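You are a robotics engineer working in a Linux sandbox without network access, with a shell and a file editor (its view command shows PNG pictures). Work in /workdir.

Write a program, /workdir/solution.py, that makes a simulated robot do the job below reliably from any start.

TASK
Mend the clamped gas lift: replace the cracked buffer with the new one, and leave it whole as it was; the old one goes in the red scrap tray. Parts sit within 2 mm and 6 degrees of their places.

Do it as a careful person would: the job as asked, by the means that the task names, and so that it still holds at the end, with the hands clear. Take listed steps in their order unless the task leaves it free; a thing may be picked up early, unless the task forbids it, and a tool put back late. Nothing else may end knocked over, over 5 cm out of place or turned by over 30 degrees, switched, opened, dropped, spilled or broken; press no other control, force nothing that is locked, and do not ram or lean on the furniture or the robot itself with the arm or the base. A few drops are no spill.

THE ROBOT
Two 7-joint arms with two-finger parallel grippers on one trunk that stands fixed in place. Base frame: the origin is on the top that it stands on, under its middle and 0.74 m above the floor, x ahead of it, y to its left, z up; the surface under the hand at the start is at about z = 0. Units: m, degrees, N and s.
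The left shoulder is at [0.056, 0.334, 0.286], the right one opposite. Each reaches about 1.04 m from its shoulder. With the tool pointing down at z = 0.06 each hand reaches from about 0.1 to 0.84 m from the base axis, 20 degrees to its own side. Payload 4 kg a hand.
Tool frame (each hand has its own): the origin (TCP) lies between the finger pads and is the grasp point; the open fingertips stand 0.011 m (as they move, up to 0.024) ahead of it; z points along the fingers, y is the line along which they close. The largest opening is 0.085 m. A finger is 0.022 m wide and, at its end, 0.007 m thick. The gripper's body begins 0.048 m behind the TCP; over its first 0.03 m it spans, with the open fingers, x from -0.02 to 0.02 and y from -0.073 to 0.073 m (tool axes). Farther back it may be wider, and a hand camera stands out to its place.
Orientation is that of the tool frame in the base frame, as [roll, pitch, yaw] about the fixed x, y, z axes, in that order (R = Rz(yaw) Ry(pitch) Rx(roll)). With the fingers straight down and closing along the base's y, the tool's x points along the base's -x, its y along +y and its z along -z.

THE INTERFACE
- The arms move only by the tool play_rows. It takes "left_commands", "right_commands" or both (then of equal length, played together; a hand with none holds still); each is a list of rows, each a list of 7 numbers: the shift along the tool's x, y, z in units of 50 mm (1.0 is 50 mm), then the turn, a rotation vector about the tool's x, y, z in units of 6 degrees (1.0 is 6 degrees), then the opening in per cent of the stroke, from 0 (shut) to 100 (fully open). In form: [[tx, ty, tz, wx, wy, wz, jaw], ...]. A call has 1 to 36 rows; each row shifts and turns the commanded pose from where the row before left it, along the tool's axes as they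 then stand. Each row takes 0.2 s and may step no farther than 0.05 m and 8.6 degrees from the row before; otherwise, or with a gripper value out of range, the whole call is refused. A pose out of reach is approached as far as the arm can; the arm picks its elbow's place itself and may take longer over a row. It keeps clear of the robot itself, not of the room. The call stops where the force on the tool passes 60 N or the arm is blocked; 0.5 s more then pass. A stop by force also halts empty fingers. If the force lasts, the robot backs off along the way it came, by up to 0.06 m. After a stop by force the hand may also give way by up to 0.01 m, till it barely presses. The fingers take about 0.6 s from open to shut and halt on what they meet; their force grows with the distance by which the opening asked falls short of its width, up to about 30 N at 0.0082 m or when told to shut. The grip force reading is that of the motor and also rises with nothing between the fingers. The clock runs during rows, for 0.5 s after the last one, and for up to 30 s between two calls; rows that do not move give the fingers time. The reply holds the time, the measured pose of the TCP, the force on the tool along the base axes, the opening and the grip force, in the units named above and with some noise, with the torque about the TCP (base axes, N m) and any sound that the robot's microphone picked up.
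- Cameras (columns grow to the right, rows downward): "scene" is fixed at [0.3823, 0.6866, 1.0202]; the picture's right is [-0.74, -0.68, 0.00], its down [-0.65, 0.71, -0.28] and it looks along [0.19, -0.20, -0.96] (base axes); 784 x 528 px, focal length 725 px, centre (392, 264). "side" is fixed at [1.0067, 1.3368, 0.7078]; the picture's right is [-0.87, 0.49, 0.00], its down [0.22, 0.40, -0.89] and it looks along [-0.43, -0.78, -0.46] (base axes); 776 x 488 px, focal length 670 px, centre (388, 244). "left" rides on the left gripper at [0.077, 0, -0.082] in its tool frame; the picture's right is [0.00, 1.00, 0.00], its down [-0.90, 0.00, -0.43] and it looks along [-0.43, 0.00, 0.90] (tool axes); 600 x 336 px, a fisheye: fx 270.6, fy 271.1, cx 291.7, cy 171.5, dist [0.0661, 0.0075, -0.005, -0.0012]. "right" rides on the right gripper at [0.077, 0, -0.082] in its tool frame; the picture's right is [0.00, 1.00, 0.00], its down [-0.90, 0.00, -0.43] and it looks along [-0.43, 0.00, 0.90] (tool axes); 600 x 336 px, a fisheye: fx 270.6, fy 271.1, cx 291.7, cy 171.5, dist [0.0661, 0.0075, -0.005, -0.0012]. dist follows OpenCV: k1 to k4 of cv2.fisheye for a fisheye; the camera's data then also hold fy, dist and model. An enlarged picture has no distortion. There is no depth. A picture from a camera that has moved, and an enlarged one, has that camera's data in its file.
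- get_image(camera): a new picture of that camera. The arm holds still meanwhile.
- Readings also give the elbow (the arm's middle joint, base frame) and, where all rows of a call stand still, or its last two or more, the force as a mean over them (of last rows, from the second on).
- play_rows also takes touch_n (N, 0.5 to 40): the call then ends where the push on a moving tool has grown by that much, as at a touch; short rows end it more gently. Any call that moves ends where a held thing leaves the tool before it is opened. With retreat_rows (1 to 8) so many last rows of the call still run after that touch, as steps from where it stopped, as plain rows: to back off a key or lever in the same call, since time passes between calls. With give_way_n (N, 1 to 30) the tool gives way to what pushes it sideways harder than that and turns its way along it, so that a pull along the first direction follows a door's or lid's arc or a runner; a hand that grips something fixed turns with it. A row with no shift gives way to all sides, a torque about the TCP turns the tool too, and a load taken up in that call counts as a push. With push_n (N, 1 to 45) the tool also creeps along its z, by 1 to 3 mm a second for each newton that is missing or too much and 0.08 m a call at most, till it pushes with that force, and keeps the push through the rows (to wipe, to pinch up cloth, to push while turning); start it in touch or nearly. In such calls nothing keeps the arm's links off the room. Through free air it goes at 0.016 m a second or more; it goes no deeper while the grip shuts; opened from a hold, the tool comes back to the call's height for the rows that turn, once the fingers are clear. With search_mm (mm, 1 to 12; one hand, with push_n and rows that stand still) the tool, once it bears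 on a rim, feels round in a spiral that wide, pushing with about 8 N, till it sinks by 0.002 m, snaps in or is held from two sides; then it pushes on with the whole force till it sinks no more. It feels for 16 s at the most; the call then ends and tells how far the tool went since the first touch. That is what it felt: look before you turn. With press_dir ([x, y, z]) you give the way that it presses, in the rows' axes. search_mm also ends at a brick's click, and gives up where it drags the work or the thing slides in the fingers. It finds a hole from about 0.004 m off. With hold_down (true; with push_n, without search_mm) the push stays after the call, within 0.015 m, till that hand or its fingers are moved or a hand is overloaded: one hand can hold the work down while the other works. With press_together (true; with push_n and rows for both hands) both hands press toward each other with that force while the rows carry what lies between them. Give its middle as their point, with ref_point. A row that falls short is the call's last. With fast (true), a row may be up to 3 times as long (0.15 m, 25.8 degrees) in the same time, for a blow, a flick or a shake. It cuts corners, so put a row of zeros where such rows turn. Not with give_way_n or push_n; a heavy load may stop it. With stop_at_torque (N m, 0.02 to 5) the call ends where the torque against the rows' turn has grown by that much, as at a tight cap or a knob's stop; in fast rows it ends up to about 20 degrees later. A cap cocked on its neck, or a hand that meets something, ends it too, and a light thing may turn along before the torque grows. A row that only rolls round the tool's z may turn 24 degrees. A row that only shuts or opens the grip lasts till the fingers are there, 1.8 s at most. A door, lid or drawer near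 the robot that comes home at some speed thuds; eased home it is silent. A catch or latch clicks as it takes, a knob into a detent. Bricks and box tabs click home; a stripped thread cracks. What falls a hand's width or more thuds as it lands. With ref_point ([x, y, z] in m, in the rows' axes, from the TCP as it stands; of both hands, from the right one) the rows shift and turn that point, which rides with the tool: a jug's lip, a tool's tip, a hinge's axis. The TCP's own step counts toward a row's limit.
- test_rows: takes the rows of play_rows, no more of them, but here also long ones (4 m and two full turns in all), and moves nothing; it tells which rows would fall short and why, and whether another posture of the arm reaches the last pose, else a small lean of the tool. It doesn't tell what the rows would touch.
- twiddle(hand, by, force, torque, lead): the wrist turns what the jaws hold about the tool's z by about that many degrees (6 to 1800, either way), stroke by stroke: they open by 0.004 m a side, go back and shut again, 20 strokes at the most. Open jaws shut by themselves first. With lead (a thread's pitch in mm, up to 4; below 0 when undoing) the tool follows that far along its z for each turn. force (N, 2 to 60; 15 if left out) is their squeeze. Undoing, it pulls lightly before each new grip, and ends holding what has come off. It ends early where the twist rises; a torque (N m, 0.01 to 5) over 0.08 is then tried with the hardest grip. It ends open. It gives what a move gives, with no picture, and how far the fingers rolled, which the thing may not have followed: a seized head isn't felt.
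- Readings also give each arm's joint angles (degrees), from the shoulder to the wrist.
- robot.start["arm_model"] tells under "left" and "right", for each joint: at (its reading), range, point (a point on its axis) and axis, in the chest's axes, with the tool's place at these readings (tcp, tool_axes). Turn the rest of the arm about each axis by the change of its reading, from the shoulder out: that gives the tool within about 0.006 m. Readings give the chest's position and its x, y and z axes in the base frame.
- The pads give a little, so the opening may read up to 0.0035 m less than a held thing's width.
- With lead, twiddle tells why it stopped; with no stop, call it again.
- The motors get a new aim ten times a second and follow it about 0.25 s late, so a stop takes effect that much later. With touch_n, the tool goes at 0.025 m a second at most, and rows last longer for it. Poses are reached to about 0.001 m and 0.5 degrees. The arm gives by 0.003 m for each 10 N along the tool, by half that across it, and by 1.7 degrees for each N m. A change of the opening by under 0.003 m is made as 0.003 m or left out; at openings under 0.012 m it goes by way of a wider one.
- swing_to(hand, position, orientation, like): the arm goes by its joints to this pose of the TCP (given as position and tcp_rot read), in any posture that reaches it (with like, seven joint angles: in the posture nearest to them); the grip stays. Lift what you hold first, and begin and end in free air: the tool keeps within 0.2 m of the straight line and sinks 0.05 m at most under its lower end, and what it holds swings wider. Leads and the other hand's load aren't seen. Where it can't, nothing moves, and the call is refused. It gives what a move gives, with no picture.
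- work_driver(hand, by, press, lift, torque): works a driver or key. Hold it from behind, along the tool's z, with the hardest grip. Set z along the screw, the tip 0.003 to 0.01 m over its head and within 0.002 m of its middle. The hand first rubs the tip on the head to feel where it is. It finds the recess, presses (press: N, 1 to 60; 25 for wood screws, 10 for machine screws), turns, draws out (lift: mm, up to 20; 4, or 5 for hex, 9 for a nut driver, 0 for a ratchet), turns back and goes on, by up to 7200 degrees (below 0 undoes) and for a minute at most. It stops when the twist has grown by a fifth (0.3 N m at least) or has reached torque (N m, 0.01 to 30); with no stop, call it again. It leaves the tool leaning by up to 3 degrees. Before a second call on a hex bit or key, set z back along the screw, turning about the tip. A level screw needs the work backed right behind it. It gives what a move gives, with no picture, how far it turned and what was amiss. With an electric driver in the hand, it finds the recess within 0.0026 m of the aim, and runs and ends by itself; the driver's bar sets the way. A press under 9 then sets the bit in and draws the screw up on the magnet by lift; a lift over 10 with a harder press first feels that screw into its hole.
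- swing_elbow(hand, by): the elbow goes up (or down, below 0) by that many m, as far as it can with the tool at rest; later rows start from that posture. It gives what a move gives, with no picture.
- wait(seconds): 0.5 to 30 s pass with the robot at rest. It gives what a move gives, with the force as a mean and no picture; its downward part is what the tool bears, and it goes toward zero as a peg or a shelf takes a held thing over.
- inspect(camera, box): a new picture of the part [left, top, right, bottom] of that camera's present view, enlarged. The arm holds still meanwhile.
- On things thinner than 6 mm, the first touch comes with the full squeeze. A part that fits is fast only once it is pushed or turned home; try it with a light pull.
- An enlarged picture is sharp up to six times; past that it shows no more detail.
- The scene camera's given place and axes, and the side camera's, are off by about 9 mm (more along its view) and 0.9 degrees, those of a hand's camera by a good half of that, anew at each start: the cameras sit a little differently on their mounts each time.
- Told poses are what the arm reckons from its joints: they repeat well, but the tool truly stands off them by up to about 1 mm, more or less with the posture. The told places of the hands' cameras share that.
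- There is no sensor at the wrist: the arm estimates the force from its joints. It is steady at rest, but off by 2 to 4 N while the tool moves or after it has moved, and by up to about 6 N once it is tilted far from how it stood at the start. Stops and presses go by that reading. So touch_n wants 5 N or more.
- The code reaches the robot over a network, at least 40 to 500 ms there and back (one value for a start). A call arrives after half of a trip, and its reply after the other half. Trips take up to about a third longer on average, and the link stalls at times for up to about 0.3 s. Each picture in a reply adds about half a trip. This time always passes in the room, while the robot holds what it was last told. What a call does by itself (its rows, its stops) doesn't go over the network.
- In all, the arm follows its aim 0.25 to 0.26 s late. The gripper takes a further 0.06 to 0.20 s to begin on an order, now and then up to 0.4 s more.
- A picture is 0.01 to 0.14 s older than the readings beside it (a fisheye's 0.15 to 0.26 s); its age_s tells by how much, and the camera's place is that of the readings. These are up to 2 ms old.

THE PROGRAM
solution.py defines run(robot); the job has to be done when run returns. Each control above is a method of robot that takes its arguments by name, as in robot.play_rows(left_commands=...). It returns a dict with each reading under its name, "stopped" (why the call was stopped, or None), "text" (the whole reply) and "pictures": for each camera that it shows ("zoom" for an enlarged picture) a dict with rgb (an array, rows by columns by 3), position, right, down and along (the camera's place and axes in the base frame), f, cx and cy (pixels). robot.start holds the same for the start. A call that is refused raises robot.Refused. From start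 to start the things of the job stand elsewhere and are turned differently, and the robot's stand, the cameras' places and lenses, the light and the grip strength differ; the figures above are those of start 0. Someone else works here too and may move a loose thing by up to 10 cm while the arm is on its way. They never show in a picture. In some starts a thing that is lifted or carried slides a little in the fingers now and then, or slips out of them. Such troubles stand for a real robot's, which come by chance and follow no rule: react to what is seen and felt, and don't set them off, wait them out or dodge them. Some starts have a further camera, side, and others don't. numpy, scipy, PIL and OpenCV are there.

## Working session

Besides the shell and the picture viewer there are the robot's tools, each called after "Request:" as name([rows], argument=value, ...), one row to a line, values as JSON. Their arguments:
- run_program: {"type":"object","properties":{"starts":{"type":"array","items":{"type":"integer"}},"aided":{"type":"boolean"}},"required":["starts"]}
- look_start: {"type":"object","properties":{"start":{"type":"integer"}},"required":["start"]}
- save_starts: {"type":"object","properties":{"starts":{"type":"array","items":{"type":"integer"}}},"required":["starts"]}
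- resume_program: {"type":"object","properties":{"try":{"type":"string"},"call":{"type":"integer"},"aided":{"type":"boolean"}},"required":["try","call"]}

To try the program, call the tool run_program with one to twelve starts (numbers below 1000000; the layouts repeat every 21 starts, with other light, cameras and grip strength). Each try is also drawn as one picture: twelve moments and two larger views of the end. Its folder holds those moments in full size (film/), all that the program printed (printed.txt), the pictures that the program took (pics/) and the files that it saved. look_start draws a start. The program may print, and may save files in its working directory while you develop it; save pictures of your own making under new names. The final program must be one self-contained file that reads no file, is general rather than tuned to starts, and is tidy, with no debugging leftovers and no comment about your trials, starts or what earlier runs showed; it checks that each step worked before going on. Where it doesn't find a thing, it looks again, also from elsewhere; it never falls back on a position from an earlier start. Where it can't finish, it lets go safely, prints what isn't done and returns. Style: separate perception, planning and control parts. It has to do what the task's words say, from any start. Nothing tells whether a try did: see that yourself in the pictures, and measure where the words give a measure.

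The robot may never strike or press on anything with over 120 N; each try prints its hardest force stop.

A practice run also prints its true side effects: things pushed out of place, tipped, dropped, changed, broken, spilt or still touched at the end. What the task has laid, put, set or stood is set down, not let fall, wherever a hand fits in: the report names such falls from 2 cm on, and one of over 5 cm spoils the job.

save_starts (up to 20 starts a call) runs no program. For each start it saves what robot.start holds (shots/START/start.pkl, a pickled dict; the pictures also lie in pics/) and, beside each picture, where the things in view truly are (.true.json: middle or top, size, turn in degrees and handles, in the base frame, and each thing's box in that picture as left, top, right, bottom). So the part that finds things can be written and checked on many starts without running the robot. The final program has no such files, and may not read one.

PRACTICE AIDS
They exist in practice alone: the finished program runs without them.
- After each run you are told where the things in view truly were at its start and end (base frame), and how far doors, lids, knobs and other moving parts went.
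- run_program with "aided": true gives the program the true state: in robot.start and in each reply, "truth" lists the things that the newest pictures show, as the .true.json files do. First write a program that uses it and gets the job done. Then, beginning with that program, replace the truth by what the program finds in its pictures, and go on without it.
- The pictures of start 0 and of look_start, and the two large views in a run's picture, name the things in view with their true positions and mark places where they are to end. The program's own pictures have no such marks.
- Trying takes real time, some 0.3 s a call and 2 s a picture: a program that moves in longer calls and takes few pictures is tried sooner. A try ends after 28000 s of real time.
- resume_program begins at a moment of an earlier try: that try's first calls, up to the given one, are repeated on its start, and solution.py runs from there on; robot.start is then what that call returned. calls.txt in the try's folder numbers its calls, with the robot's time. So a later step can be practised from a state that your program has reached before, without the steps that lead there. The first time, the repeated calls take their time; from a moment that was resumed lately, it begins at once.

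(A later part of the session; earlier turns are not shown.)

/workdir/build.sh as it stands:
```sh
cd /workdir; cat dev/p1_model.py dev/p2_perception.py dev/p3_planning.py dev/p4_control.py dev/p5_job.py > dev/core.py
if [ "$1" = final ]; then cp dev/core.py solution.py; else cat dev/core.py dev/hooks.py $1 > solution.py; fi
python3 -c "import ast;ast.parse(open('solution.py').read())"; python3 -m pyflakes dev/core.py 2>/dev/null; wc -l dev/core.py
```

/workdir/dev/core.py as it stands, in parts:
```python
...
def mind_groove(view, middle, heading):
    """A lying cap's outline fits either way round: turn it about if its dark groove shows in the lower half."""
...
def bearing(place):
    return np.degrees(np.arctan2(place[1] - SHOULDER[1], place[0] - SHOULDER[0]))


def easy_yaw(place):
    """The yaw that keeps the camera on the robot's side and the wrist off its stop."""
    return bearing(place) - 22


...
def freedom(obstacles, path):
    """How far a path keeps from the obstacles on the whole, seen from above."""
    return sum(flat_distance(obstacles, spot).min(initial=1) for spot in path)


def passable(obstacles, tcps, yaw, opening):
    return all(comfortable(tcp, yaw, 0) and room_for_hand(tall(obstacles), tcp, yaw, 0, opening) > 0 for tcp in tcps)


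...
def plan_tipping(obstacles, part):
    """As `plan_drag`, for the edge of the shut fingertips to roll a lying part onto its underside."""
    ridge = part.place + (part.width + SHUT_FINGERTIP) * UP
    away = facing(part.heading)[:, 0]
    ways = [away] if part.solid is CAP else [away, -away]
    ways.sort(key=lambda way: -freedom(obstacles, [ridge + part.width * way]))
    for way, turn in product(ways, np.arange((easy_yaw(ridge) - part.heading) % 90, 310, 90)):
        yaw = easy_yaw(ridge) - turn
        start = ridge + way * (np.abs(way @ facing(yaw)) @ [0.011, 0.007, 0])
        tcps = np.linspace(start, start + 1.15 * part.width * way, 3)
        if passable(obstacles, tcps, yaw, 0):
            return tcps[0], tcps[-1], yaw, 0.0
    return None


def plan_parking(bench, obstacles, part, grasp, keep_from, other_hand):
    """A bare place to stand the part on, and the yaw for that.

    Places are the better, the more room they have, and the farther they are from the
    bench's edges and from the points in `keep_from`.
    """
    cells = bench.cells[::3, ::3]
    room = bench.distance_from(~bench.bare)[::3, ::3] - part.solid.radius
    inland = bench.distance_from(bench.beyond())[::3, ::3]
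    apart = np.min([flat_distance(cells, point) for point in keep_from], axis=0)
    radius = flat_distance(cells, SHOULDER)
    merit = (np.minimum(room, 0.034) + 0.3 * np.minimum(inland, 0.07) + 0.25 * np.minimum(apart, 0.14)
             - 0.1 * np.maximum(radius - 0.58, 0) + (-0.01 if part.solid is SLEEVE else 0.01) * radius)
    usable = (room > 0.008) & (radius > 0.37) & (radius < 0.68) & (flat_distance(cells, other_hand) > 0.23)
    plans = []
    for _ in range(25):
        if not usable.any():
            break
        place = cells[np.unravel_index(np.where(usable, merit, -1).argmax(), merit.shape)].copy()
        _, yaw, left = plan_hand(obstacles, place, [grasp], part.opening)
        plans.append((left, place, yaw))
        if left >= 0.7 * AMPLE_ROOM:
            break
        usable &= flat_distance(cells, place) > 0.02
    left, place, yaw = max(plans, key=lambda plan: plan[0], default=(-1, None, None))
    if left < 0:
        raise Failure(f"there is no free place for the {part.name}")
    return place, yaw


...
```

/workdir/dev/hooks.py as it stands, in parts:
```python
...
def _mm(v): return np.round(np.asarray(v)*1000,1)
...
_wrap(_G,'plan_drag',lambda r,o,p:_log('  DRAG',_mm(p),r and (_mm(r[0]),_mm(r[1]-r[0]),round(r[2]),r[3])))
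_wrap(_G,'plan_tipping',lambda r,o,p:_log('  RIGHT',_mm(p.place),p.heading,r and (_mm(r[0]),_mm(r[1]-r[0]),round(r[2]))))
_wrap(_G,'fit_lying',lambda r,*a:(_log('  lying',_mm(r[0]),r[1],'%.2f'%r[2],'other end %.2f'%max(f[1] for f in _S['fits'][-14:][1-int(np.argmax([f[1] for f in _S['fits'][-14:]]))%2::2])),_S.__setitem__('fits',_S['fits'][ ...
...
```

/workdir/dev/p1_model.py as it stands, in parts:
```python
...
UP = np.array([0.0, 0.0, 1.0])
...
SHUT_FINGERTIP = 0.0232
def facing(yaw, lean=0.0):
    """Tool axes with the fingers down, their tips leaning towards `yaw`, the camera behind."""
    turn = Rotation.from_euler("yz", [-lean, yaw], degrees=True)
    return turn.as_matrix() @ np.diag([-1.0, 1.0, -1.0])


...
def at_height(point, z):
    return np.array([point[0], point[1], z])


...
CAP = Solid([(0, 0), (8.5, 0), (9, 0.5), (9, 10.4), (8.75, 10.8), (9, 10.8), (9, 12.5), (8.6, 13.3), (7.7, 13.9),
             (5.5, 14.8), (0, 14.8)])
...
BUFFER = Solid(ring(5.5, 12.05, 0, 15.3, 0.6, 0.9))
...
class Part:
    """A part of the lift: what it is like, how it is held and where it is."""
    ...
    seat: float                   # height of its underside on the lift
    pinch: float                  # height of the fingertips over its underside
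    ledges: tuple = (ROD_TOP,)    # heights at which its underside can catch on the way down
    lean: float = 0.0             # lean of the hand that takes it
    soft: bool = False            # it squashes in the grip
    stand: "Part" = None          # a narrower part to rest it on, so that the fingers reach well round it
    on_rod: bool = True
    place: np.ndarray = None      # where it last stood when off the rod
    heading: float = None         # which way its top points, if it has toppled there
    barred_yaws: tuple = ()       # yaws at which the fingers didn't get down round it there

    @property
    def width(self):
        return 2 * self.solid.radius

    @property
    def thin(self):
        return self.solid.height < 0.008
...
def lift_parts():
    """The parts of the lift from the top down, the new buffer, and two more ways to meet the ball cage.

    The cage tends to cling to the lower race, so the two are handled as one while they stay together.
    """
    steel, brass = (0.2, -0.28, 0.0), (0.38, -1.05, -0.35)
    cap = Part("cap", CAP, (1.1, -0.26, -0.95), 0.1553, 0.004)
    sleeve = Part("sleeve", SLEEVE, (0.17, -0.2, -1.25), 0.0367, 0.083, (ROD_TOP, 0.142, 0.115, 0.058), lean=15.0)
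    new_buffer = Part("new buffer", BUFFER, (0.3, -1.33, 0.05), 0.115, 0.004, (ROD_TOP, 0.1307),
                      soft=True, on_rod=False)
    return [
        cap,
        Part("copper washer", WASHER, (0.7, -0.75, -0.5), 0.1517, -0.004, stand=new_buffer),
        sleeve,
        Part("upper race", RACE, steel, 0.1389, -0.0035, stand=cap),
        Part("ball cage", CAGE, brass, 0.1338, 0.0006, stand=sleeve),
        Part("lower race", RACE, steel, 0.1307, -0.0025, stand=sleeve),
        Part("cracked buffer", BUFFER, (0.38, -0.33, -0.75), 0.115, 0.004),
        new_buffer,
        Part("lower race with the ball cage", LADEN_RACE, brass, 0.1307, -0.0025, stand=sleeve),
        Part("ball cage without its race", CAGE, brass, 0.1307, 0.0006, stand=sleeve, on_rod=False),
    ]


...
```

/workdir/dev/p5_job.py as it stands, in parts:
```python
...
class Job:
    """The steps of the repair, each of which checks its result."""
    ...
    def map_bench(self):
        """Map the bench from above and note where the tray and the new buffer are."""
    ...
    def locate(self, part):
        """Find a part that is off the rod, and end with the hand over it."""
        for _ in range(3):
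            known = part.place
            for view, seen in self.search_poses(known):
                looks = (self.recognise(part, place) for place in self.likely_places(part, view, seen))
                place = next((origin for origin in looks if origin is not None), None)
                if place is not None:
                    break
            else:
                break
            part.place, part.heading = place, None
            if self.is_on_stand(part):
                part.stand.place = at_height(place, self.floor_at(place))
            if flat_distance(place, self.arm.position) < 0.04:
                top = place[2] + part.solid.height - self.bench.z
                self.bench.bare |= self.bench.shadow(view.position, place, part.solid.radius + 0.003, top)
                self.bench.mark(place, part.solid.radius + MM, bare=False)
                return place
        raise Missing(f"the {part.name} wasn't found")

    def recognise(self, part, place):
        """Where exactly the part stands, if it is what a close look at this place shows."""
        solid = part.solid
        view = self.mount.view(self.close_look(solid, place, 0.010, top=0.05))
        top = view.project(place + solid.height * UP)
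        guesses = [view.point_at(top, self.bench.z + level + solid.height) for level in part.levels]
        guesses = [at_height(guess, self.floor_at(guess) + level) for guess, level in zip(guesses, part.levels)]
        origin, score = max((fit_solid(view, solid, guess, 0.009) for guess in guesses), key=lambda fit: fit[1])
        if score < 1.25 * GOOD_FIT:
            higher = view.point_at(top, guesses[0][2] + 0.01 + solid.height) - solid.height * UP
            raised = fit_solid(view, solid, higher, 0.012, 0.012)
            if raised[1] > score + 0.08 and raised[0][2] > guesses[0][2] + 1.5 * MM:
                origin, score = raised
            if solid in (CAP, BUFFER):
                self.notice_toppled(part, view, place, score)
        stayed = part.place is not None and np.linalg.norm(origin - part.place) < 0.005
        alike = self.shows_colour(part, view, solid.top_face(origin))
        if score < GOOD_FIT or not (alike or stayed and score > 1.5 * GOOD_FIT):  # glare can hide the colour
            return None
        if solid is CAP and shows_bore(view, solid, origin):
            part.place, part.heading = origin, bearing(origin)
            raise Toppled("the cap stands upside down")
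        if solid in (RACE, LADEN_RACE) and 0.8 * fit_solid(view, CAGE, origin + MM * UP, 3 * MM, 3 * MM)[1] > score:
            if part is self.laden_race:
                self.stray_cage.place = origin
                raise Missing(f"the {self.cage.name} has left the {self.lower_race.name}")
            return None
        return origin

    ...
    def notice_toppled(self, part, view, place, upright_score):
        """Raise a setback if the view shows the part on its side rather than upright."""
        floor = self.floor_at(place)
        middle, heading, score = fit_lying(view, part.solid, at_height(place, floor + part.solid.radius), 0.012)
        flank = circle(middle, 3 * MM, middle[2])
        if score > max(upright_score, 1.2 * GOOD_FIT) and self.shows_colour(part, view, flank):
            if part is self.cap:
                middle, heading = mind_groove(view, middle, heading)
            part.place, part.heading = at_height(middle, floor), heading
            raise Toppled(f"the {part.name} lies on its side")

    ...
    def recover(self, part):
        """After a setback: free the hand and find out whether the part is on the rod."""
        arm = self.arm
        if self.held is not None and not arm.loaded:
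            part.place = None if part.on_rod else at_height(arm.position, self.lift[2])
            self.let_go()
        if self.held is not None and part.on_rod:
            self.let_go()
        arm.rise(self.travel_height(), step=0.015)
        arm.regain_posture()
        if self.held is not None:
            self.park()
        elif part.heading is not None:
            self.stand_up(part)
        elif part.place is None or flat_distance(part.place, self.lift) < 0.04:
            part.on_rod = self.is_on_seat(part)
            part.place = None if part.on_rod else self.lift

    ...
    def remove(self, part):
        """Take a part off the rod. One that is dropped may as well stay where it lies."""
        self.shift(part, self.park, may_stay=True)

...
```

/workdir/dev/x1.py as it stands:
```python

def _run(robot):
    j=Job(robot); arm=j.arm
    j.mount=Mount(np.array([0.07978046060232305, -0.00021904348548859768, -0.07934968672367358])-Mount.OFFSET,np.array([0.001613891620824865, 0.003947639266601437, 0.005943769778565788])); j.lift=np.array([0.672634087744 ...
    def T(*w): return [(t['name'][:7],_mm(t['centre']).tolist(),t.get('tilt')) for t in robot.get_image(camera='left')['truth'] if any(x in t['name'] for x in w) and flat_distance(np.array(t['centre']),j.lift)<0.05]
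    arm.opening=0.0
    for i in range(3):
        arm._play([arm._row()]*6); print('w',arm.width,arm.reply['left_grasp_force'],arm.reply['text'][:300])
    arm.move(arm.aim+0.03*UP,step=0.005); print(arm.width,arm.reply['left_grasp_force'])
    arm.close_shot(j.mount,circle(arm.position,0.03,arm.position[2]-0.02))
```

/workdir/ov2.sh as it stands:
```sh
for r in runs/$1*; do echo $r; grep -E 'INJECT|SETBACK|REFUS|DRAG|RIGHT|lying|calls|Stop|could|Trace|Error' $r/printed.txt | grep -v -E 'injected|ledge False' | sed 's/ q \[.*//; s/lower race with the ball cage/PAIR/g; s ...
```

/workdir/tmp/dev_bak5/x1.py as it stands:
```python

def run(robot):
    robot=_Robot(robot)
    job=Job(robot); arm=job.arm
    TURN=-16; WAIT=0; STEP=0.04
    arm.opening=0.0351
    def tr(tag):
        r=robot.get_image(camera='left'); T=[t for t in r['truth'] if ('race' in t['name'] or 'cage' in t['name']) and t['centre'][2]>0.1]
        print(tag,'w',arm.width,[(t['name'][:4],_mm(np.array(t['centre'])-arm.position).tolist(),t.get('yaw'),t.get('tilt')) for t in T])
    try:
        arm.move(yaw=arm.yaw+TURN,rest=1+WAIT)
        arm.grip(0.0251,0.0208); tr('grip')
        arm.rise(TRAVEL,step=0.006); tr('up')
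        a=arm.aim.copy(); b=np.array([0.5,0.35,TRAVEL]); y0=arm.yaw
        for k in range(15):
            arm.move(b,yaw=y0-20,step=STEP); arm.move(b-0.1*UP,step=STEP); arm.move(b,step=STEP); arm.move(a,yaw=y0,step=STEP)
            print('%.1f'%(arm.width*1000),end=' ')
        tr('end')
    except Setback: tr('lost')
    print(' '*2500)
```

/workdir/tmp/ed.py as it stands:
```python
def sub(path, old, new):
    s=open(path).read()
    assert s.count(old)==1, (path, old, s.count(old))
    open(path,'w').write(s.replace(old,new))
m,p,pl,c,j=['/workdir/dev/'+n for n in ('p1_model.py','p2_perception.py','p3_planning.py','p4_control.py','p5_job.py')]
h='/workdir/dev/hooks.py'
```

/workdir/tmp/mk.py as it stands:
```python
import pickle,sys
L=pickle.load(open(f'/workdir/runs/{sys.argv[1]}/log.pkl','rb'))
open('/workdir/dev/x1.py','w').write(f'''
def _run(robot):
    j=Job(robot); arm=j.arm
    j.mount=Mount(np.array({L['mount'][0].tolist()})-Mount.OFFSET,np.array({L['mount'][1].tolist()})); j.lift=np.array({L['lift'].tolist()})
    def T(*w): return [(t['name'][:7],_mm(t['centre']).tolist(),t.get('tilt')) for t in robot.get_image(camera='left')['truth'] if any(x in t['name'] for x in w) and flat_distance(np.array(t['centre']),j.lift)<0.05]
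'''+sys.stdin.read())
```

Request:
resume_program(try="083_start4", call=178, aided=true)

```text
start 4: the program ran to its end; ended at 370 s after 6 calls; force stops 0; side effects: gl worn stop is still touched; picture: runs/084_start4/film.png
truly, at the start (base frame, m): new buffer middle [0.596, 0.522, 0.008], turned 144.0 degrees; outer sleeve middle [0.673, 0.473, 0.094], turned -135.0 degrees; copper washer middle [0.673, 0.473, 0.153], turned -135.0 degrees; retaining cap middle [0.673, 0.473, 0.163], turned -135.0 degrees; scrap tray top [0.438, 0.391, 0.004], turned -153.0 degrees; red scrap tray middle [0.438, 0.391, 0.013], turned -153.0 degrees; leaflet middle [0.641, 0.214, 0.133], turned -139.0 degrees
truly, at the end (base frame, m): new buffer middle [0.596, 0.522, 0.008], turned 144.0 degrees; bearing race middle [0.473, 0.28, 0.117], turned -155.0 degrees; ball cage middle [0.473, 0.28, 0.121], turned -155.0 degrees; bearing race middle [0.567, 0.468, 0.016], turned 175.0 degrees; outer sleeve middle [0.473, 0.279, 0.058], turned -156.0 degrees; copper washer middle [0.596, 0.521, 0.016], turned -23.0 degrees; retaining cap middle [0.568, 0.468, 0.007], turned 113.0 degrees; cracked buffer middle [0.562, 0.395, 0.038], turned 143.0 degrees; scrap tray top [0.438, 0.391, 0.004], turned -153.0 degrees; red scrap tray middle [0.438, 0.391, 0.013], turned -153.0 degrees; leaflet middle [0.641, 0.214, 0.133], turned -139.0 degrees
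```

```bash
cd /workdir; cut -c1-420 runs/084_start4/printed.txt | head -20
```

```text
w 0.0172 43.1 clock: 363.4
left_position: [0.5616, 0.3953, 0.0293]
left_tcp_rot: [179.9, 0.2, 165.2]
left_force: [0.8, -0.1, 0.2]
left_mean force: [0.84, -0.19, 0.57]
left_ft_torque: [-0.09, 0.11, 0.19]
left_gripper_width: 0.0172
left_grasp_force: 43.1
left_joint angles: [-2.0, 45.9, 8.8, 94.3, -9.7, 40.4, -149.6
w 0.0172 42.5 clock: 365.5
left_position: [0.5616, 0.3953, 0.0293]
left_tcp_rot: [179.9, 0.2, 165.2]
left_force: [0.8, -0.1, 0.3]
left_mean force: [0.8, -0.14, 0.25]
left_ft_torque: [-0.1, 0.11, 0.19]
left_gripper_width: 0.0172
left_grasp_force: 42.5
left_joint angles: [-2.0, 45.9, 8.8, 94.3, -9.7, 40.4, -149.6]

w 0.0172 42.5 clock: 367.6
```

```bash
cd /workdir/tmp; mkdir -p dev_bak8; cp ../dev/p*.py ../dev/hooks.py dev_bak8/; python3 - <<'E'
from ed import *
sub(m,'''Part("cracked buffer", BUFFER, (0.38, -0.33, -0.75), 0.115, 0.004),''','''Part("cracked buffer", BUFFER, (0.38, -0.33, -0.75), 0.115, 0.004, soft=True),''')
sub(m,'''    heading: float = None         # which way its top points, if it has toppled there
''','''    tipping: tuple = ()           # if it has toppled there: its height, and the headings along which to roll it up
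''')
sub(pl,'''    """As `plan_drag`, for the edge of the shut fingertips to roll a lying part onto its underside."""
    ridge = part.place + (part.width + SHUT_FINGERTIP) * UP
    away = facing(part.heading)[:, 0]
    ways = [away] if part.solid is CAP else [away, -away]
    ways.sort(key=lambda way: -freedom(obstacles, [ridge + part.width * way]))
    for way, turn in product(ways, np.arange((easy_yaw(ridge) - part.heading) % 90, 310, 90)):
        yaw = easy_yaw(ridge) - turn
        start = ridge + way * (np.abs(way @ facing(yaw)) @ [0.011, 0.007, 0])
        tcps = np.linspace(start, start + 1.15 * part.width * way, 3)
        if passable(obstacles, tcps, yaw, 0):
            return tcps[0], tcps[-1], yaw, 0.0
    return None
''','''    """As `plan_drag`, for the edge of the shut fingertips to roll a toppled part by a quarter turn."""
    height, headings = part.tipping
    ridge = part.place + (height + SHUT_FINGERTIP) * UP
    ways = [(heading, -facing(heading)[:, 0]) for heading in headings]
    for heading, way in sorted(ways, key=lambda option: -freedom(obstacles, [ridge + part.width * option[1]])):
        for yaw in easy_yaw(ridge) - np.arange((easy_yaw(ridge) - heading) % 90, 310, 90):
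            start = ridge + way * (np.abs(way @ facing(yaw)) @ [0.011, 0.007, 0])
            tcps = np.linspace(start, start + 1.15 * part.width * way, 3)
            if passable(obstacles, tcps, yaw, 0):
                return tcps[0], tcps[-1], yaw, 0.0
    return None
''')
sub(j,'''            part.place, part.heading = place, None
''','''            part.place, part.tipping = place, ()
''')
sub(j,'''            part.place, part.heading = origin, bearing(origin)
''','''            part.place, part.tipping = origin, (solid.height, range(0, 360, 30))
''')
sub(j,'''            if part is self.cap:
                middle, heading = mind_groove(view, middle, heading)
            part.place, part.heading = at_height(middle, floor), heading
''','''            headings = [heading + 180, heading]
            if part is self.cap:
                middle, heading = mind_groove(view, middle, heading)
                headings = [heading + 180]
            part.place, part.tipping = at_height(middle, floor), (part.width, headings)
''')
sub(j,'''        elif part.heading is not None:
''','''        elif part.tipping:
''')
sub(h,"_mm(p.place),p.heading,","_mm(p.place),p.tipping,")
E
cd ..; grep -n heading dev/p1_model.py dev/p5_job.py dev/hooks.py | cut -c1-160; sed -n 55,66p runs/083_start0/calls.txt
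python3 tmp/mk.py 083_start0 <<'EOF'
    j.map_bench(); j.cap.on_rod=j.cap_is_fast=False; j.cap.place=np.array([0.5993,0.3422,0.0])
    _d=Job.drag
    def d(s,*a):
        _d(s,*a); print('   now',[(t['name'][:9],_mm(t['centre']).tolist(),t.get('tilt')) for t in robot.get_image(camera='left')['truth'] if 'cap' in t['name']])
    Job.drag=d
    j.remove(j.cap)
EOF
sh build.sh dev/x1.py
```

```text
dev/p1_model.py:188:    tipping: tuple = ()           # if it has toppled there: its height, and the headings along which to roll it up
dev/p5_job.py:224:        middle, heading, score = fit_lying(view, part.solid, at_height(place, floor + part.solid.radius), 0.012)
dev/p5_job.py:227:            headings = [heading + 180, heading]
dev/p5_job.py:229:                middle, heading = mind_groove(view, middle, heading)
dev/p5_job.py:230:                headings = [heading + 180]
dev/p5_job.py:231:            part.place, part.tipping = at_height(middle, floor), (part.width, headings)
dev/p5_job.py:322:        arm, heading = self.arm, bearing(self.lift)
dev/p5_job.py:323:        grasp, yaw = planned_grasp(self.cap, 0.0007, 38 if attempt else 30), heading - 36
dev/p5_job.py:326:        arm.swing(tcp, yaw, grasp.lean, [-42 - heading, 60, -75, 82, 55, 50, -165])
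55 107.9 s play_rows
56 109.0 s play_rows
57 110.0 s play_rows
58 117.9 s play_rows
59 119.4 s play_rows
60 119.6 s get_image
61 120.0 s inspect
62 121.5 s play_rows
63 121.7 s get_image
64 122.1 s inspect
65 125.5 s play_rows
66 127.0 s play_rows
1729 dev/core.py
```

Request:
resume_program(try="083_start0", call=61, aided=true)

```text
start 0: the program ran to its end; ended at 171 s after 38 calls; force stops 0; side effects: none; picture: runs/085_start0/film.png
truly, at the start (base frame, m): new buffer middle [0.555, 0.419, 0.008], turned 96.0 degrees; outer sleeve middle [0.708, 0.508, 0.094], turned -135.0 degrees; copper washer middle [0.708, 0.508, 0.153], turned -135.0 degrees; retaining cap middle [0.708, 0.508, 0.163], turned -135.0 degrees; scrap tray top [0.606, 0.536, 0.004], turned -151.0 degrees
truly, at the end (base frame, m): new buffer middle [0.555, 0.419, 0.008], turned 96.0 degrees; outer sleeve middle [0.708, 0.508, 0.094], turned -135.0 degrees; copper washer middle [0.708, 0.508, 0.153], turned -135.0 degrees; retaining cap middle [0.579, 0.352, 0.007], turned -26.0 degrees; scrap tray top [0.606, 0.536, 0.004], turned -151.0 degrees; leaflet middle [0.712, 0.251, 0.133], turned -137.0 degrees; red scrap tray middle [0.606, 0.536, 0.013], turned -151.0 degrees
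```

```bash
cd /workdir; cut -c1-230 runs/085_start0/printed.txt | head -30
```

```text
[6] tray (array([607.9, 536.4,   0.2]), 30) buffer [553.9 418.4   0.2] tone [-0.18, 0.12, 4.96]
[9] SETBACK in recognise : the cap stands upside down p [613.6 342.7 207.6] aim [614.3 342.4 207. ] w 0.0847 q [   4   37   11   72   -7   71 -153]
[9] RECOVER cap
[12] SETBACK in recognise : the cap stands upside down p [613.6 342.3 206.5] aim [613.9 342.5 207. ] w 0.0847 q [   4   38   10   72   -7   71 -152]
[12]   RIGHT [599.  342.    0.2] (np.float64(0.0148), range(0, 360, 30)) (array([589.4, 347.5,  38.2]), array([-17.9,  10.4,   0. ]), -30)
   now [('retaining', [588.0, 345.0, 9.0], 90)]
[23]   lying [588.3 345.7   9.2] 326 0.57 other end 0.46
[23] SETBACK in recognise : the cap lies on its side p [596.7 352.9 207.2] aim [596.  352.9 207. ] w 0.0 q [   4   36   12   76   -7   70 -152]
[23] RECOVER cap
[26]   lying [588.4 345.8   9.2] 326 0.58 other end 0.47
[26] SETBACK in recognise : the cap lies on its side p [603.5 346.2 206.6] aim [603.3 346.  207. ] w 0.0 q [   5   36   12   74   -7   70 -152]
[26]   RIGHT [588.4 345.8   0.2] (np.float64(0.018000000000000002), [506]) (array([579.3, 352. ,  41.4]), array([-17.2,  11.6,   0. ]), -34)
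[29]    ! play_rows stopped in row 10 (left hand): the force on the tool changed by as much as was asked; the commanded pose now l p [579.3 352.1  41.4] F [1.0, 0.1, -0.7] w 0.0 q [   2   46    7   91   -7   44 -138]
   now [('retaining', [579.0, 352.0, 7.0], 0)]
[37]   seen cap [571.2 357.4   0.2] -> [579.1 351.9   0.2] [0.66] [0.96, -0.2, -1.08] | 559,418:0.46 597,344:0.37 709,692:0.27 745,726:0.27
calls 37 pics 13 cpu 5 real 53
                                                                                                                                                                                                                                      
```

```bash
cd /workdir; python3 tmp/mk.py 083_start0 <<'EOF'
    global passable
    j.map_bench(); j.cap.on_rod=j.cap_is_fast=False; j.cap.place=np.array([0.5993,0.3422,0.0])
    _d=Job.drag; _p=passable
    def passable(o,t,yaw,op): return _p(o,t,yaw,op) and abs((t[-1]-t[0])@facing(yaw)[:,0])<0.005
    def d(s,*a):
        _d(s,*a); print('   now',[(t['name'][:9],_mm(t['centre']).tolist(),t.get('tilt')) for t in robot.get_image(camera='left')['truth'] if 'cap' in t['name']])
    Job.drag=d
    j.remove(j.cap)
EOF
sh build.sh dev/x1.py
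```

```text
1729 dev/core.py
```

Request:
resume_program(try="083_start0", call=61, aided=true)

```text
start 0: the program crashed; ended at 305 s after 113 calls; force stops 0; side effects: none; picture: runs/086_start0/film.png
truly, at the start (base frame, m): new buffer middle [0.555, 0.419, 0.008], turned 96.0 degrees; outer sleeve middle [0.708, 0.508, 0.094], turned -135.0 degrees; copper washer middle [0.708, 0.508, 0.153], turned -135.0 degrees; retaining cap middle [0.708, 0.508, 0.163], turned -135.0 degrees; scrap tray top [0.606, 0.536, 0.004], turned -151.0 degrees
truly, at the end (base frame, m): 
                                                                                                                                                                                                                                                                                                                                                                                                                                                                                                                                                                                                                                                                                                                                                                                                                                                                                                                                                                                                                                                                                                                                                                                                                                                                                                                                                                                                                                                                                                                                                                                                                                                                                                                                    
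Traceback (most recent call last):
  File "solution.py", line 1802, in run
    try: _run(_Robot(robot))
         ~~~~^^^^^^^^^^^^^^^
  File "solution.py", line 1820, in _run
    j.remove(j.cap)
    ~~~~~~~~^^^^^^^
  File "solution.py", line 1632, in remove
    self.shift(part, self.park, may_stay=True)
    ~~~~~~~~~~^^^^^^^^^^^^^^^^^^^^^^^^^^^^^^^^
  File "solution.py", line 1628, in shift
    self.persevere(part, attempt_step)
    ~~~~~~~~~~~~~~^^^^^^^^^^^^^^^^^^^^
  File "solution.py", line 1611, in persevere
    raise Failure(f"{part.name}: {setback}")
<run_path>.Failure: cap: the cap stands upside down
```

```bash
cd /workdir; grep -E 'RIGHT|now|seen|Error|Fail|calls' runs/086_start0/printed.txt | cut -c1-200 | head -20
```

```text
[12]   RIGHT [599.2 342.5   0.2] (np.float64(0.0148), range(0, 360, 30)) (array([593.2, 346. ,  38.2]), array([-17.9,  10.4,   0. ]), -120)
[15]    ! play_rows stopped in row 10 (left hand): the force on the tool changed by as much as was asked; the commanded pose now l p [593.  345.5  38.2] F [-0.6, 2.0, -0.9] w 0.0 q [ -8  48 -11  87  1
   now [('retaining', [597.0, 340.0, 7.0], 180)]
[26]   RIGHT [597.4 340.    0.2] (np.float64(0.0148), range(0, 360, 30)) (array([591.3, 343.5,  38.2]), array([-17.9,  10.3,   0. ]), -120)
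   now []
[37]   seen cap [579.4 350.3   0.2] -> None [0.05, 0.67] [1.1, -0.25, -1.1] | 597,344:0.36 559,418:0.33 709,692:0.26 745,726:0.26
[41]   RIGHT [597.5 339.5   0.2] (np.float64(0.0148), range(0, 360, 30)) (array([591.5, 343. ,  38.2]), array([-17.9,  10.3,   0. ]), -120)
[44]    ! play_rows stopped in row 10 (left hand): the force on the tool changed by as much as was asked; the commanded pose now l p [591.7 342.9  38.2] F [-0.3, 2.4, 0.5] w 0.0 q [ -8  48 -10  87  11
   now [('retaining', [598.0, 339.0, 7.0], 180)]
[52]   seen cap [579.6 349.9   0.2] -> None [0.05, 0.68] [1.09, -0.25, -1.08] | 595,338:1.20 673,538:0.57 579,484:0.54 645,592:0.53
[56]   RIGHT [598.6 339.3   0.2] (np.float64(0.0148), range(0, 360, 30)) (array([592.5, 342.8,  38.2]), array([-17.9,  10.3,   0. ]), -120)
   now []
[67]   seen cap [580.7 349.7   0.2] -> None [0.06, 0.36] [0.99, -0.19, -1.05] | 597,338:1.22 673,536:0.59 579,484:0.55 645,590:0.53
[71]   RIGHT [598.4 339.3   0.2] (np.float64(0.0148), range(0, 360, 30)) (array([592.4, 342.8,  38.2]), array([-17.9,  10.3,   0. ]), -120)
[74]    ! play_rows stopped in row 10 (left hand): the force on the tool changed by as much as was asked; the commanded pose now l p [592.9 342.7  38.5] F [-0.2, 0.5, 1.4] w 0.0 q [ -7  48 -10  87  10
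   now [('retaining', [598.0, 339.0, 7.0], 180)]
[85]   RIGHT [598.  339.4   0.2] (np.float64(0.0148), range(0, 360, 30)) (array([594.5, 345.4,  38.2]), array([-10.3,  17.9,   0. ]), -150)
   now []
[96]   seen cap [587.7 357.3   0.2] -> None [0.04, 0.14] [-0.01, 0.01, -0.28] | 597,338:1.17 645,592:0.51 579,484:0.50 673,536:0.50
[100]   RIGHT [594.  328.1   0.2] (np.float64(0.0148), range(0, 360, 30)) (array([588. , 331.6,  38.2]), array([-17.9,  10.3,   0. ]), -120)
```

```bash
cd /workdir/tmp; python3 - <<'E'
from ed import *
s=open(pl).read()
a=s.index('    ways = [(heading, -facing(heading)[:, 0])'); b=s.index('def plan_parking')
s=s[:a]+'''    ways = [(heading, -facing(heading)[:, 0]) for heading in headings]
    ways.sort(key=lambda option: -freedom(obstacles, [ridge + part.width * option[1]]))
    for (turn, edge), (heading, way) in product([(0, 0.011), (90, 0.007)], ways):  # the side edge holds best
        tcps = ridge + np.linspace(edge, edge + 1.15 * part.width, 3)[:, None] * way
        for yaw in easy_yaw(ridge) - np.arange((easy_yaw(ridge) - heading - turn) % 180, 310, 180):
            if passable(obstacles, tcps, yaw, 0):
                return tcps[0], tcps[-1], yaw, 0.0
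    return None


'''+s[b:]
open(pl,'w').write(s)
sub(h,"_mm(p.place),p.tipping,","_mm(p.place),list(p.tipping[1])[:2],")
E
cd ..; sh build.sh dev/x5.py; awk 'length>120' dev/p*.py
```

```text
1729 dev/core.py
```

Request:
run_program(starts=[0,2,4,6,10,12,16,18], aided=true)

```text
start 0: the program ran to its end; ended at 298 s after 189 calls; force stops 0; side effects: gl worn stop on the floor; gl worn stop was dropped, not set down; picture: runs/087_start0/film.png
truly, at the start (base frame, m): new buffer middle [0.555, 0.419, 0.008], turned 96.0 degrees; outer sleeve middle [0.708, 0.508, 0.094], turned -135.0 degrees; copper washer middle [0.708, 0.508, 0.153], turned -135.0 degrees; retaining cap middle [0.708, 0.508, 0.163], turned -135.0 degrees; scrap tray top [0.606, 0.536, 0.004], turned -151.0 degrees
truly, at the end (base frame, m): new buffer middle [0.555, 0.419, 0.008], turned 96.0 degrees; bearing race middle [0.424, 0.29, 0.117], turned -153.0 degrees; ball cage middle [0.424, 0.29, 0.121], turned -153.0 degrees; bearing race middle [0.615, 0.399, 0.016], turned -144.0 degrees; outer sleeve middle [0.425, 0.29, 0.058], turned -157.0 degrees; copper washer middle [0.555, 0.419, 0.016], turned -140.0 degrees; retaining cap middle [0.615, 0.399, 0.007], turned -129.0 degrees; scrap tray top [0.606, 0.536, 0.004], turned -151.0 degrees; red scrap tray middle [0.606, 0.536, 0.013], turned -151.0 degrees; leaflet middle [0.712, 0.251, 0.133], turned -137.0 degrees

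start 2: the program ran to its end; ended at 201 s after 150 calls; force stops 0; side effects: gl clip on the floor; picture: runs/087_start2/film.png
truly, at the start (base frame, m): new buffer middle [0.615, 0.541, 0.008], turned 100.0 degrees; outer sleeve middle [0.708, 0.508, 0.094], turned -135.0 degrees; copper washer middle [0.708, 0.508, 0.153], turned -135.0 degrees; retaining cap middle [0.708, 0.508, 0.163], turned -135.0 degrees; scrap tray top [0.505, 0.464, 0.004], turned 50.0 degrees; red scrap tray middle [0.505, 0.464, 0.013], turned 50.0 degrees
truly, at the end (base frame, m): new buffer middle [0.615, 0.541, 0.008], turned 100.0 degrees; outer sleeve middle [0.708, 0.508, 0.094], turned -135.0 degrees; copper washer middle [0.708, 0.508, 0.153], turned -135.0 degrees; retaining cap middle [-0.16, 0.501, -0.731], turned -96.0 degrees; scrap tray top [0.505, 0.464, 0.004], turned 50.0 degrees; red scrap tray middle [0.505, 0.464, 0.013], turned 50.0 degrees; leaflet middle [0.688, 0.262, 0.133], turned -132.0 degrees

start 4: the program ran to its end; ended at 859 s after 487 calls; force stops 0; side effects: gl worn stop on the floor; gl worn stop was dropped, not set down; picture: runs/087_start4/film.png
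truly, at the start (base frame, m): new buffer middle [0.596, 0.522, 0.008], turned 144.0 degrees; outer sleeve middle [0.673, 0.473, 0.094], turned -135.0 degrees; copper washer middle [0.673, 0.473, 0.153], turned -135.0 degrees; retaining cap middle [0.673, 0.473, 0.163], turned -135.0 degrees; scrap tray top [0.438, 0.391, 0.004], turned -153.0 degrees; red scrap tray middle [0.438, 0.391, 0.013], turned -153.0 degrees; leaflet middle [0.641, 0.214, 0.133], turned -139.0 degrees
truly, at the end (base frame, m): new buffer middle [0.596, 0.522, 0.008], turned 144.0 degrees; bearing race middle [0.472, 0.28, 0.117], turned -155.0 degrees; ball cage middle [0.472, 0.28, 0.121], turned -155.0 degrees; bearing race middle [0.566, 0.375, 0.016], turned -142.0 degrees; outer sleeve middle [0.472, 0.279, 0.058], turned -155.0 degrees; copper washer middle [0.596, 0.521, 0.016], turned 76.0 degrees; retaining cap middle [0.567, 0.375, 0.007], turned -129.0 degrees; cracked buffer middle [0.516, 1.054, -0.729], turned 156.0 degrees; scrap tray top [0.438, 0.391, 0.004], turned -153.0 degrees; red scrap tray middle [0.438, 0.391, 0.013], turned -153.0 degrees; leaflet middle [0.641, 0.214, 0.133], turned -139.0 degrees

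start 6: the program ran to its end; ended at 402 s after 274 calls; force stops 0; side effects: gl washer on the floor; picture: runs/087_start6/film.png
truly, at the start (base frame, m): new buffer middle [0.645, 0.654, 0.008], turned 101.0 degrees; outer sleeve middle [0.708, 0.508, 0.094], turned -135.0 degrees; copper washer middle [0.708, 0.508, 0.153], turned -135.0 degrees; retaining cap middle [0.708, 0.508, 0.163], turned -135.0 degrees; scrap tray top [0.474, 0.346, 0.004], turned -135.0 degrees; red scrap tray middle [0.474, 0.346, 0.013], turned -135.0 degrees
truly, at the end (base frame, m): new buffer middle [0.646, 0.659, 0.008], turned 120.0 degrees; bearing race middle [0.567, 0.537, 0.117], turned -126.0 degrees; ball cage middle [0.567, 0.537, 0.121], turned -126.0 degrees; bearing race middle [0.604, 0.403, 0.016], turned -139.0 degrees; outer sleeve middle [0.567, 0.536, 0.058], turned -129.0 degrees; copper washer middle [0.644, 0.953, -0.739], turned 77.0 degrees; retaining cap middle [0.604, 0.404, 0.007], turned -129.0 degrees; cracked buffer middle [0.476, 0.345, 0.012], turned 163.0 degrees; scrap tray top [0.475, 0.346, 0.004], turned -135.0 degrees; red scrap tray middle [0.475, 0.346, 0.013], turned -135.0 degrees; leaflet middle [0.727, 0.286, 0.133], turned -132.0 degrees

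start 10: the program ran to its end; ended at 565 s after 399 calls; force stops 0; side effects: none; picture: runs/087_start10/film.png
truly, at the start (base frame, m): new buffer middle [0.497, 0.318, 0.008], turned -171.0 degrees; outer sleeve middle [0.708, 0.508, 0.094], turned -135.0 degrees; copper washer middle [0.708, 0.508, 0.153], turned -135.0 degrees; retaining cap middle [0.708, 0.508, 0.163], turned -135.0 degrees; scrap tray top [0.599, 0.531, 0.004], turned 158.0 degrees
truly, at the end (base frame, m): new buffer middle [0.708, 0.509, 0.123], turned -42.0 degrees; outer sleeve middle [0.708, 0.508, 0.094], turned -135.0 degrees; copper washer middle [0.708, 0.509, 0.153], turned -96.0 degrees; retaining cap middle [0.708, 0.508, 0.163], turned -83.0 degrees; cracked buffer middle [0.6, 0.53, 0.012], turned -113.0 degrees; scrap tray top [0.599, 0.531, 0.004], turned 158.0 degrees; red scrap tray middle [0.599, 0.531, 0.013], turned 158.0 degrees; leaflet middle [0.677, 0.219, 0.133], turned -131.0 degrees

start 12: the program ran to its end; ended at 363 s after 226 calls; force stops 0; side effects: gl worn stop on the floor; gl worn stop was dropped, not set down; picture: runs/087_start12/film.png
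truly, at the start (base frame, m): new buffer middle [0.583, 0.404, 0.008], turned 111.0 degrees; outer sleeve middle [0.708, 0.508, 0.094], turned -135.0 degrees; copper washer middle [0.708, 0.508, 0.153], turned -135.0 degrees; retaining cap middle [0.708, 0.508, 0.163], turned -135.0 degrees; scrap tray top [0.474, 0.346, 0.004], turned -135.0 degrees; red scrap tray middle [0.474, 0.346, 0.013], turned -135.0 degrees
truly, at the end (base frame, m): new buffer middle [0.583, 0.404, 0.008], turned 111.0 degrees; bearing race middle [0.659, 0.639, 0.117], turned -124.0 degrees; ball cage middle [0.659, 0.639, 0.121], turned -124.0 degrees; bearing race middle [0.576, 0.515, 0.016], turned -131.0 degrees; outer sleeve middle [0.659, 0.639, 0.058], turned -124.0 degrees; copper washer middle [0.583, 0.404, 0.016], turned -137.0 degrees; retaining cap middle [0.576, 0.515, 0.007], turned 121.0 degrees; cracked buffer middle [0.626, 0.898, -0.732], turned -129.0 degrees; scrap tray top [0.474, 0.346, 0.004], turned -135.0 degrees; red scrap tray middle [0.474, 0.346, 0.013], turned -135.0 degrees; leaflet middle [0.724, 0.295, 0.133], turned -137.0 degrees

start 16: the program ran to its end; ended at 276 s after 150 calls; force stops 0; side effects: gl worn stop was dropped, not set down; picture: runs/087_start16/film.png
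truly, at the start (base frame, m): new buffer middle [0.615, 0.599, 0.008], turned -61.0 degrees; outer sleeve middle [0.673, 0.473, 0.094], turned -135.0 degrees; copper washer middle [0.673, 0.473, 0.153], turned -135.0 degrees; retaining cap middle [0.673, 0.473, 0.163], turned -135.0 degrees; scrap tray top [0.504, 0.351, 0.004], turned 63.0 degrees; leaflet middle [0.659, 0.225, 0.133], turned -130.0 degrees; red scrap tray middle [0.504, 0.351, 0.013], turned 63.0 degrees
truly, at the end (base frame, m): new buffer middle [0.615, 0.599, 0.008], turned -61.0 degrees; bearing race middle [0.418, 0.411, 0.117], turned -133.0 degrees; ball cage middle [0.418, 0.411, 0.121], turned -134.0 degrees; bearing race middle [0.535, 0.506, 0.016], turned -126.0 degrees; outer sleeve middle [0.419, 0.41, 0.058], turned -136.0 degrees; copper washer middle [0.615, 0.598, 0.016], turned -121.0 degrees; retaining cap middle [0.535, 0.506, 0.007], turned 147.0 degrees; cracked buffer middle [0.461, 0.422, 0.011], turned -138.0 degrees; scrap tray top [0.504, 0.351, 0.004], turned 63.0 degrees; red scrap tray middle [0.504, 0.351, 0.013], turned 63.0 degrees; leaflet middle [0.659, 0.225, 0.133], turned -130.0 degrees

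start 18: the program ran to its end; ended at 561 s after 376 calls; force stops 0; side effects: none; picture: runs/087_start18/film.png
truly, at the start (base frame, m): new buffer middle [0.661, 0.393, 0.008], turned -88.0 degrees; outer sleeve middle [0.708, 0.508, 0.094], turned -135.0 degrees; copper washer middle [0.708, 0.508, 0.153], turned -135.0 degrees; retaining cap middle [0.708, 0.508, 0.163], turned -135.0 degrees; scrap tray top [0.549, 0.509, 0.004], turned 153.0 degrees
truly, at the end (base frame, m): new buffer middle [0.708, 0.508, 0.123], turned -179.0 degrees; outer sleeve middle [0.708, 0.509, 0.094], turned -136.0 degrees; copper washer middle [0.707, 0.508, 0.153], turned -120.0 degrees; retaining cap middle [0.708, 0.508, 0.163], turned -128.0 degrees; cracked buffer middle [0.548, 0.508, 0.012], turned 176.0 degrees; scrap tray top [0.548, 0.509, 0.004], turned 153.0 degrees; red scrap tray middle [0.548, 0.509, 0.013], turned 153.0 degrees; leaflet middle [0.76, 0.288, 0.133], turned -135.0 degrees
```

```bash
cd /workdir; sh ov2.sh 087_start[046] 130 26 | grep -v lying; sh ov2.sh 087_start1[26] 130 16 | grep -v lying
```

```text
runs/087_start0
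[124] INJECT cracked buffer [671.7 522.  206.8] [('cracked b', [604, 105, -732], 0)]
runs/087_start4
[124] INJECT cracked buffer [508.8 411.6 207.1] [('cracked b', [516, 1054, -729], 90)]
[148] recognise : the cracked buffer lies on its side p [536.3 441.6 320.4] w 0.0341
runs/087_start6
[125] INJECT cracked buffer [568.8 403.5 207.4] [('cracked b', [517, 428, 11], 90)]
[130] recognise : the cracked buffer lies on its side p [584.4 405.6 207. ] w 0.0338
[133] recognise : the cracked buffer lies on its side p [531.3 431.4 207.4] w 0.0338
[133]   RIGHT [516.4 428.3  -0.4] [278, 98] (([514.8, 439.2,  46.9]), ([-3.9, 27.4,  0. ]), -82)
[182] move : it left the fingers p [623.8 564.8 208.1] w 0.0236
Stopped: the copper washer wasn't found. 
calls 274 pics 122 cpu 37 real 511
runs/087_start12
[43] INJECT cap [624.  530.9 235. ] [('retaining', [594, 503, 7], 180)]
[48] recognise : the cap stands upside down p [638.1 536.  207.2] w 0.028
[51] recognise : the cap stands upside down p [608.3 507.6 207.3] w 0.028
[51]   RIGHT [594.7 503.    0.7] [0, 30] (([585.1, 508.5,  38.7]), ([-17.9,  10.4,   0. ]), -30)
[60] recognise : the cap stands upside down p [591.5 518.3 205.6] w 0.0
[63] recognise : the cap stands upside down p [609.7 506.1 206.3] w 0.0
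[63]   RIGHT [595.4 502.7   0.7] [0, 30] (([585.9, 508.2,  38.7]), ([-17.9,  10.4,   0. ]), -30)
[73] recognise : the cap lies on its side p [591.8 517.4 206.2] w 0.0
[76] recognise : the cap lies on its side p [598.5 511.8 207.1] w 0.0
[76]   RIGHT [584.2 507.    0.7] [504] (([575.3, 513.5,  41.9]), ([-16.7,  12.2,   0. ]), -36)
[161] INJECT cracked buffer [575.9 408.1 206.7] [('cracked b', [626, 898, -732], 0)]
runs/087_start16
[126] INJECT cracked buffer [610.  423.5 206.2] [('cracked b', [461, 422, 11], 90)]
[141] recognise : the cracked buffer lies on its side p [551.5 410.  259.2] w 0.0339
[149] recognise : the cracked buffer lies on its side p [499.7 431.3 260.3] w 0.0339
[149]   RIGHT [460.7 422.3  -0.3] [312, 132] None
```

```bash
cd /workdir; sed -n '/^\[1[5-9][0-9]\]/p' runs/087_start6/printed.txt | cut -c1-190 | head -24; echo; sed -n '/^\[1[4-9][0-9]\]/p;/Stop/p' runs/087_start16/printed.txt | cut -c1-190 | head; echo; grep -n -E 'RECOVER|Stopped' runs/087_start4/printed.txt | cut -c1-150; python3 tmp/slips.py 55 | tail -30 | cut -c1-170
```

```text
[153]   tray [475.7 344.1  -0.4] 40 0.54
[156]   grasp [-0.1 -0.  28. ] -> [ 0.4 -0.  28. ] lean 0.0->-0.3 score 0.46 w 18.6
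[160]   set [475.7 344.1   3.6] yaw -36 lean 0 room 12 q [  -2   35    0  111    0   35 -143]
[163]   tray [475.7 344.1  -0.4] 40 0.61
[164]   intray True [475.7 344.3   3.6] 0.59
[167]   seen copper washer [645.2 653.6  14.9] -> None [0.5, 0.38] [0.32, -1.35, 0.04] | yaw -36 lean 0 room 12
[168]   seen copper washer [667.7 640.1  -0.4] -> [669.2 639.7  -0.4] [0.71, 0.55] [0.66, -0.67, -0.74] | 667,640:0.92 743,666:0.42 647,658:0.38 715,694:0.36
[171]   seen copper washer [669.2 639.7  -0.4] -> [669.2 639.6  -0.4] [0.61, 0.21] [0.67, -0.69, -0.7] | yaw -41 lean 0 room 4
[174] grip copper washer w 27.4 ask 23.2 g 17.1 z 23.7 settle 
[179] grip copper washer w 27.7 ask 23.2 g 18.2 z 23.3 settle 
[182]    ! play_rows heard: thud stopped in row 3 (left hand): the held thing left the tool; the commanded pose is now the measured one p [623.8 564.8 208.1] F [1.4, -1.2, 1.7] w 0.0236 q [ 
[182] SETBACK in move : it left the fingers p [623.8 564.8 208.1] aim [623.8 564.8 208.1] w 0.0236 q [ -22   46    2   56   -2   78 -104]
[182] RECOVER copper washer
[183]    ! play_rows heard: thud p [623.7 564.7 207.9] F [0.4, -0.6, 1.6] w 0.0384 q [ -22   46    2   56   -2   78 -104]
[186]   seen copper washer [623.8 564.8  -0.4] -> None [0.02, 0.02, 0.07] [0.0, 0.0, -0.21] | yaw -41 lean 0 room 4
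[187]   seen copper washer [715.7 696.1  -0.4] -> None [0.15, 0.15, 0.15] [0.32, -0.48, -0.07] | 715,696:0.52 647,660:0.50 605,398:0.34
[188]   seen copper washer [647.7 660.1  -0.4] -> None [0.4, 0.4, 0.4] [0.31, -1.3, 0.14] | yaw -41 lean 0 room 4
[189]   seen copper washer [605.7 398.1  -0.4] -> None [0.43, 0.33, 0.66] [0.16, -0.23, 0.04] | yaw -41 lean 0 room 4
[190]   seen copper washer [709.7 690.1  14.9] -> None [0.15, 0.14, 0.15] [0.32, -0.48, -0.01] |  / 643,656:0.52 709,690:0.41 725,706:0.34 603,408:0.34
[191]   seen copper washer [725.7 706.1  14.9] -> None [0.17, 0.14, 0.17] [0.37, -0.52, -0.27] | yaw -41 lean 0 room 4
[192]   seen copper washer [725.7 668.1  14.9] -> None [0.11, 0.12, 0.13] [0.33, -0.49, -0.16] | yaw -41 lean 0 room 4
[195]   seen copper washer [557.7 514.1  -0.4] -> None [0.38, 0.4, 0.54] [0.22, -0.35, -0.37] | 647,660:0.54 603,398:0.38 747,730:0.35 713,696:0.34
[196]   seen copper washer [713.7 696.1  -0.4] -> None [0.15, 0.16, 0.16] [0.32, -0.48, -0.02] | yaw -41 lean 0 room 4
[197]   seen copper washer [647.7 660.1  -0.4] -> None [0.53, 0.45] [0.31, -1.31, 0.11] | yaw -41 lean 0 room 4

[141]   lying [460.5 422.6  11.8] 132 0.62 other end 0.62
[141] SETBACK in recognise : the cracked buffer lies on its side p [551.5 410.  259.2] aim [551.5 410.3 260. ] w 0.0339 q [  -4   28    8   79   -4   74 -154]
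[141] RECOVER cracked buffer
[144]   lying [460.1 421.6  11.8] 312 0.34 other end 0.34
[144]   seen cracked buffer [460.5 422.6  -0.3] -> None [0.17, 0.16] [0.14, -0.13, -1.07] | 462,420:0.72 718,604:0.42 670,652:0.42 536,504:0.40
[145]   lying [460.1 421.6  11.8] 132 0.35 other end 0.35
[145]   seen cracked buffer [462.3 420.5  -0.3] -> None [0.17, 0.16] [0.13, -0.13, -1.04] | 462,420:0.69 536,504:0.54
[146]   lying [534.9 506.7  11.8] 180 0.24 other end 0.24
[146]   seen cracked buffer [536.3 504.5  -0.3] -> None [0.26, 0.36] [0.15, -0.23, -0.09] | yaw -10 lean 0 room 12
[149]   lying [460.7 422.3  11.8] 132 0.51 other end 0.51

36:[124] RECOVER cracked buffer
63:[148] RECOVER cracked buffer
123:[204] RECOVER cracked buffer
183:[260] RECOVER cracked buffer
243:[316] RECOVER cracked buffer
304:[374] RECOVER cracked buffer
364:[430] RECOVER cracked buffer
424:Stopped: cracked buffer: the cracked buffer lies on its side. Not done: put the cracked buffer in the scrap tray; take the washer off the new buff
069_start4    slid cap off call +9 [-3.9 -0.   7.8] 12.0 16.2 0.57 17.7
069_start4    slid new buffer fetch call +4 [-4.1  0.   5. ] 0.0 -2.9 0.48 17.2
069_start5 LOST sleeve fetch gripz 106.8 w 49.6 call +2 [425.  296.  239.3]
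069_start6    slid cap off call +9 [-5.1 -0.   6.7] 12.0 12.3 0.55 17.5
069_start6    slid sleeve off call +4 [ 6.1 -0.  19.9] 15.0 15.5 0.61 49.0
069_start6 LOST he ball cage off gripz 152.6 w 24.7 call +1 [707.7 508.8 184.2]
069_start6 LOST new buffer fetch gripz 27.7 w 18.6 call +2 [644.5 653.4 206.5]
069_start7    slid cap off call +9 [-3.4  0.   5.4] 12.0 15.0 0.57 17.7
069_start7 LOST opper washer fetch gripz 23.9 w 27.9 call +1 [723.5 437.2  34.3]
069_start7 LOST opper washer fetch gripz 24.0 w 27.9 call +1 [723.5 439.4  33.9]
070_start151 LOST he ball cage off gripz 149.2 w 23.2 call +1 [672.5 472.7 170.1]
071_start10    slid cap off call +9 [-0.9 -0.   2.6] 12.0 11.2 0.56 17.6
071_start7    slid cap off call +9 [-1.4  0.   2.2] 12.0 11.6 0.58 17.7
071_start8 LOST opper washer fetch gripz 27.7 w 25.2 call +1 [627.3 557.9  28.9]
071_start8 LOST opper washer fetch gripz 26.8 w 26.0 call +1 [625.3 555.9  33.1]
071_start9    slid cap off call +9 [-3.7  0.   6.7] 12.0 15.3 0.58 17.7
073_start161    slid cap off call +9 [-3.5 -0.   6.7] 12.0 15.0 0.58 17.7
073_start162    slid cap off call +9 [-0.9  0.   2.7] 12.0 10.8 0.58 17.5
073_start164    slid cap fetch call +4 [-1.6  0.   2.5] 0.0 -2.6 0.53 17.6
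073_start168    slid he ball cage fetch call +4 [0.  0.  3.1] 0.0 0.0 0.51 23.2
077_start1    slid cap off call +9 [-1.7  0.   2.1] 12.0 11.6 0.60 17.7
077_start5 LOST cap off gripz 182.9 w 17.6 call +8 [568.2 532.8 100.7]
077_start7    slid cap off call +9 [-1.3 -0.   2.3] 12.0 11.7 0.58 17.7
081_start1    slid cap off call +9 [-1.8  0.   2.4] 12.0 11.3 0.60 17.7
081_start11    slid cap off call +9 [-0.8  0.   2.6] 12.0 11.2 0.58 17.6
081_start11    slid new buffer fetch call +7 [-2.3  0.   5.4] 24.0 23.2 0.45 18.4
081_start15    slid cap off call +9 [-1.6  0.   2.5] 12.0 11.2 0.59 17.8
081_start15    slid cap fetch call +7 [-2.4  0.   2.7] 0.0 -0.7 0.56 17.8
082_start15    slid cap fetch call +4 [-1.8  0.   2.2] 0.0 0.0 0.57 18.1
Counter({('opper washer', 'fetch'): 143, ('new buffer', 'fetch'): 105, ('cap', 'off'): 88, ('cap', 'fetch'): 88, ('he ball cage', 'off'): 86, ('opper washer', 'off'): 76,
```

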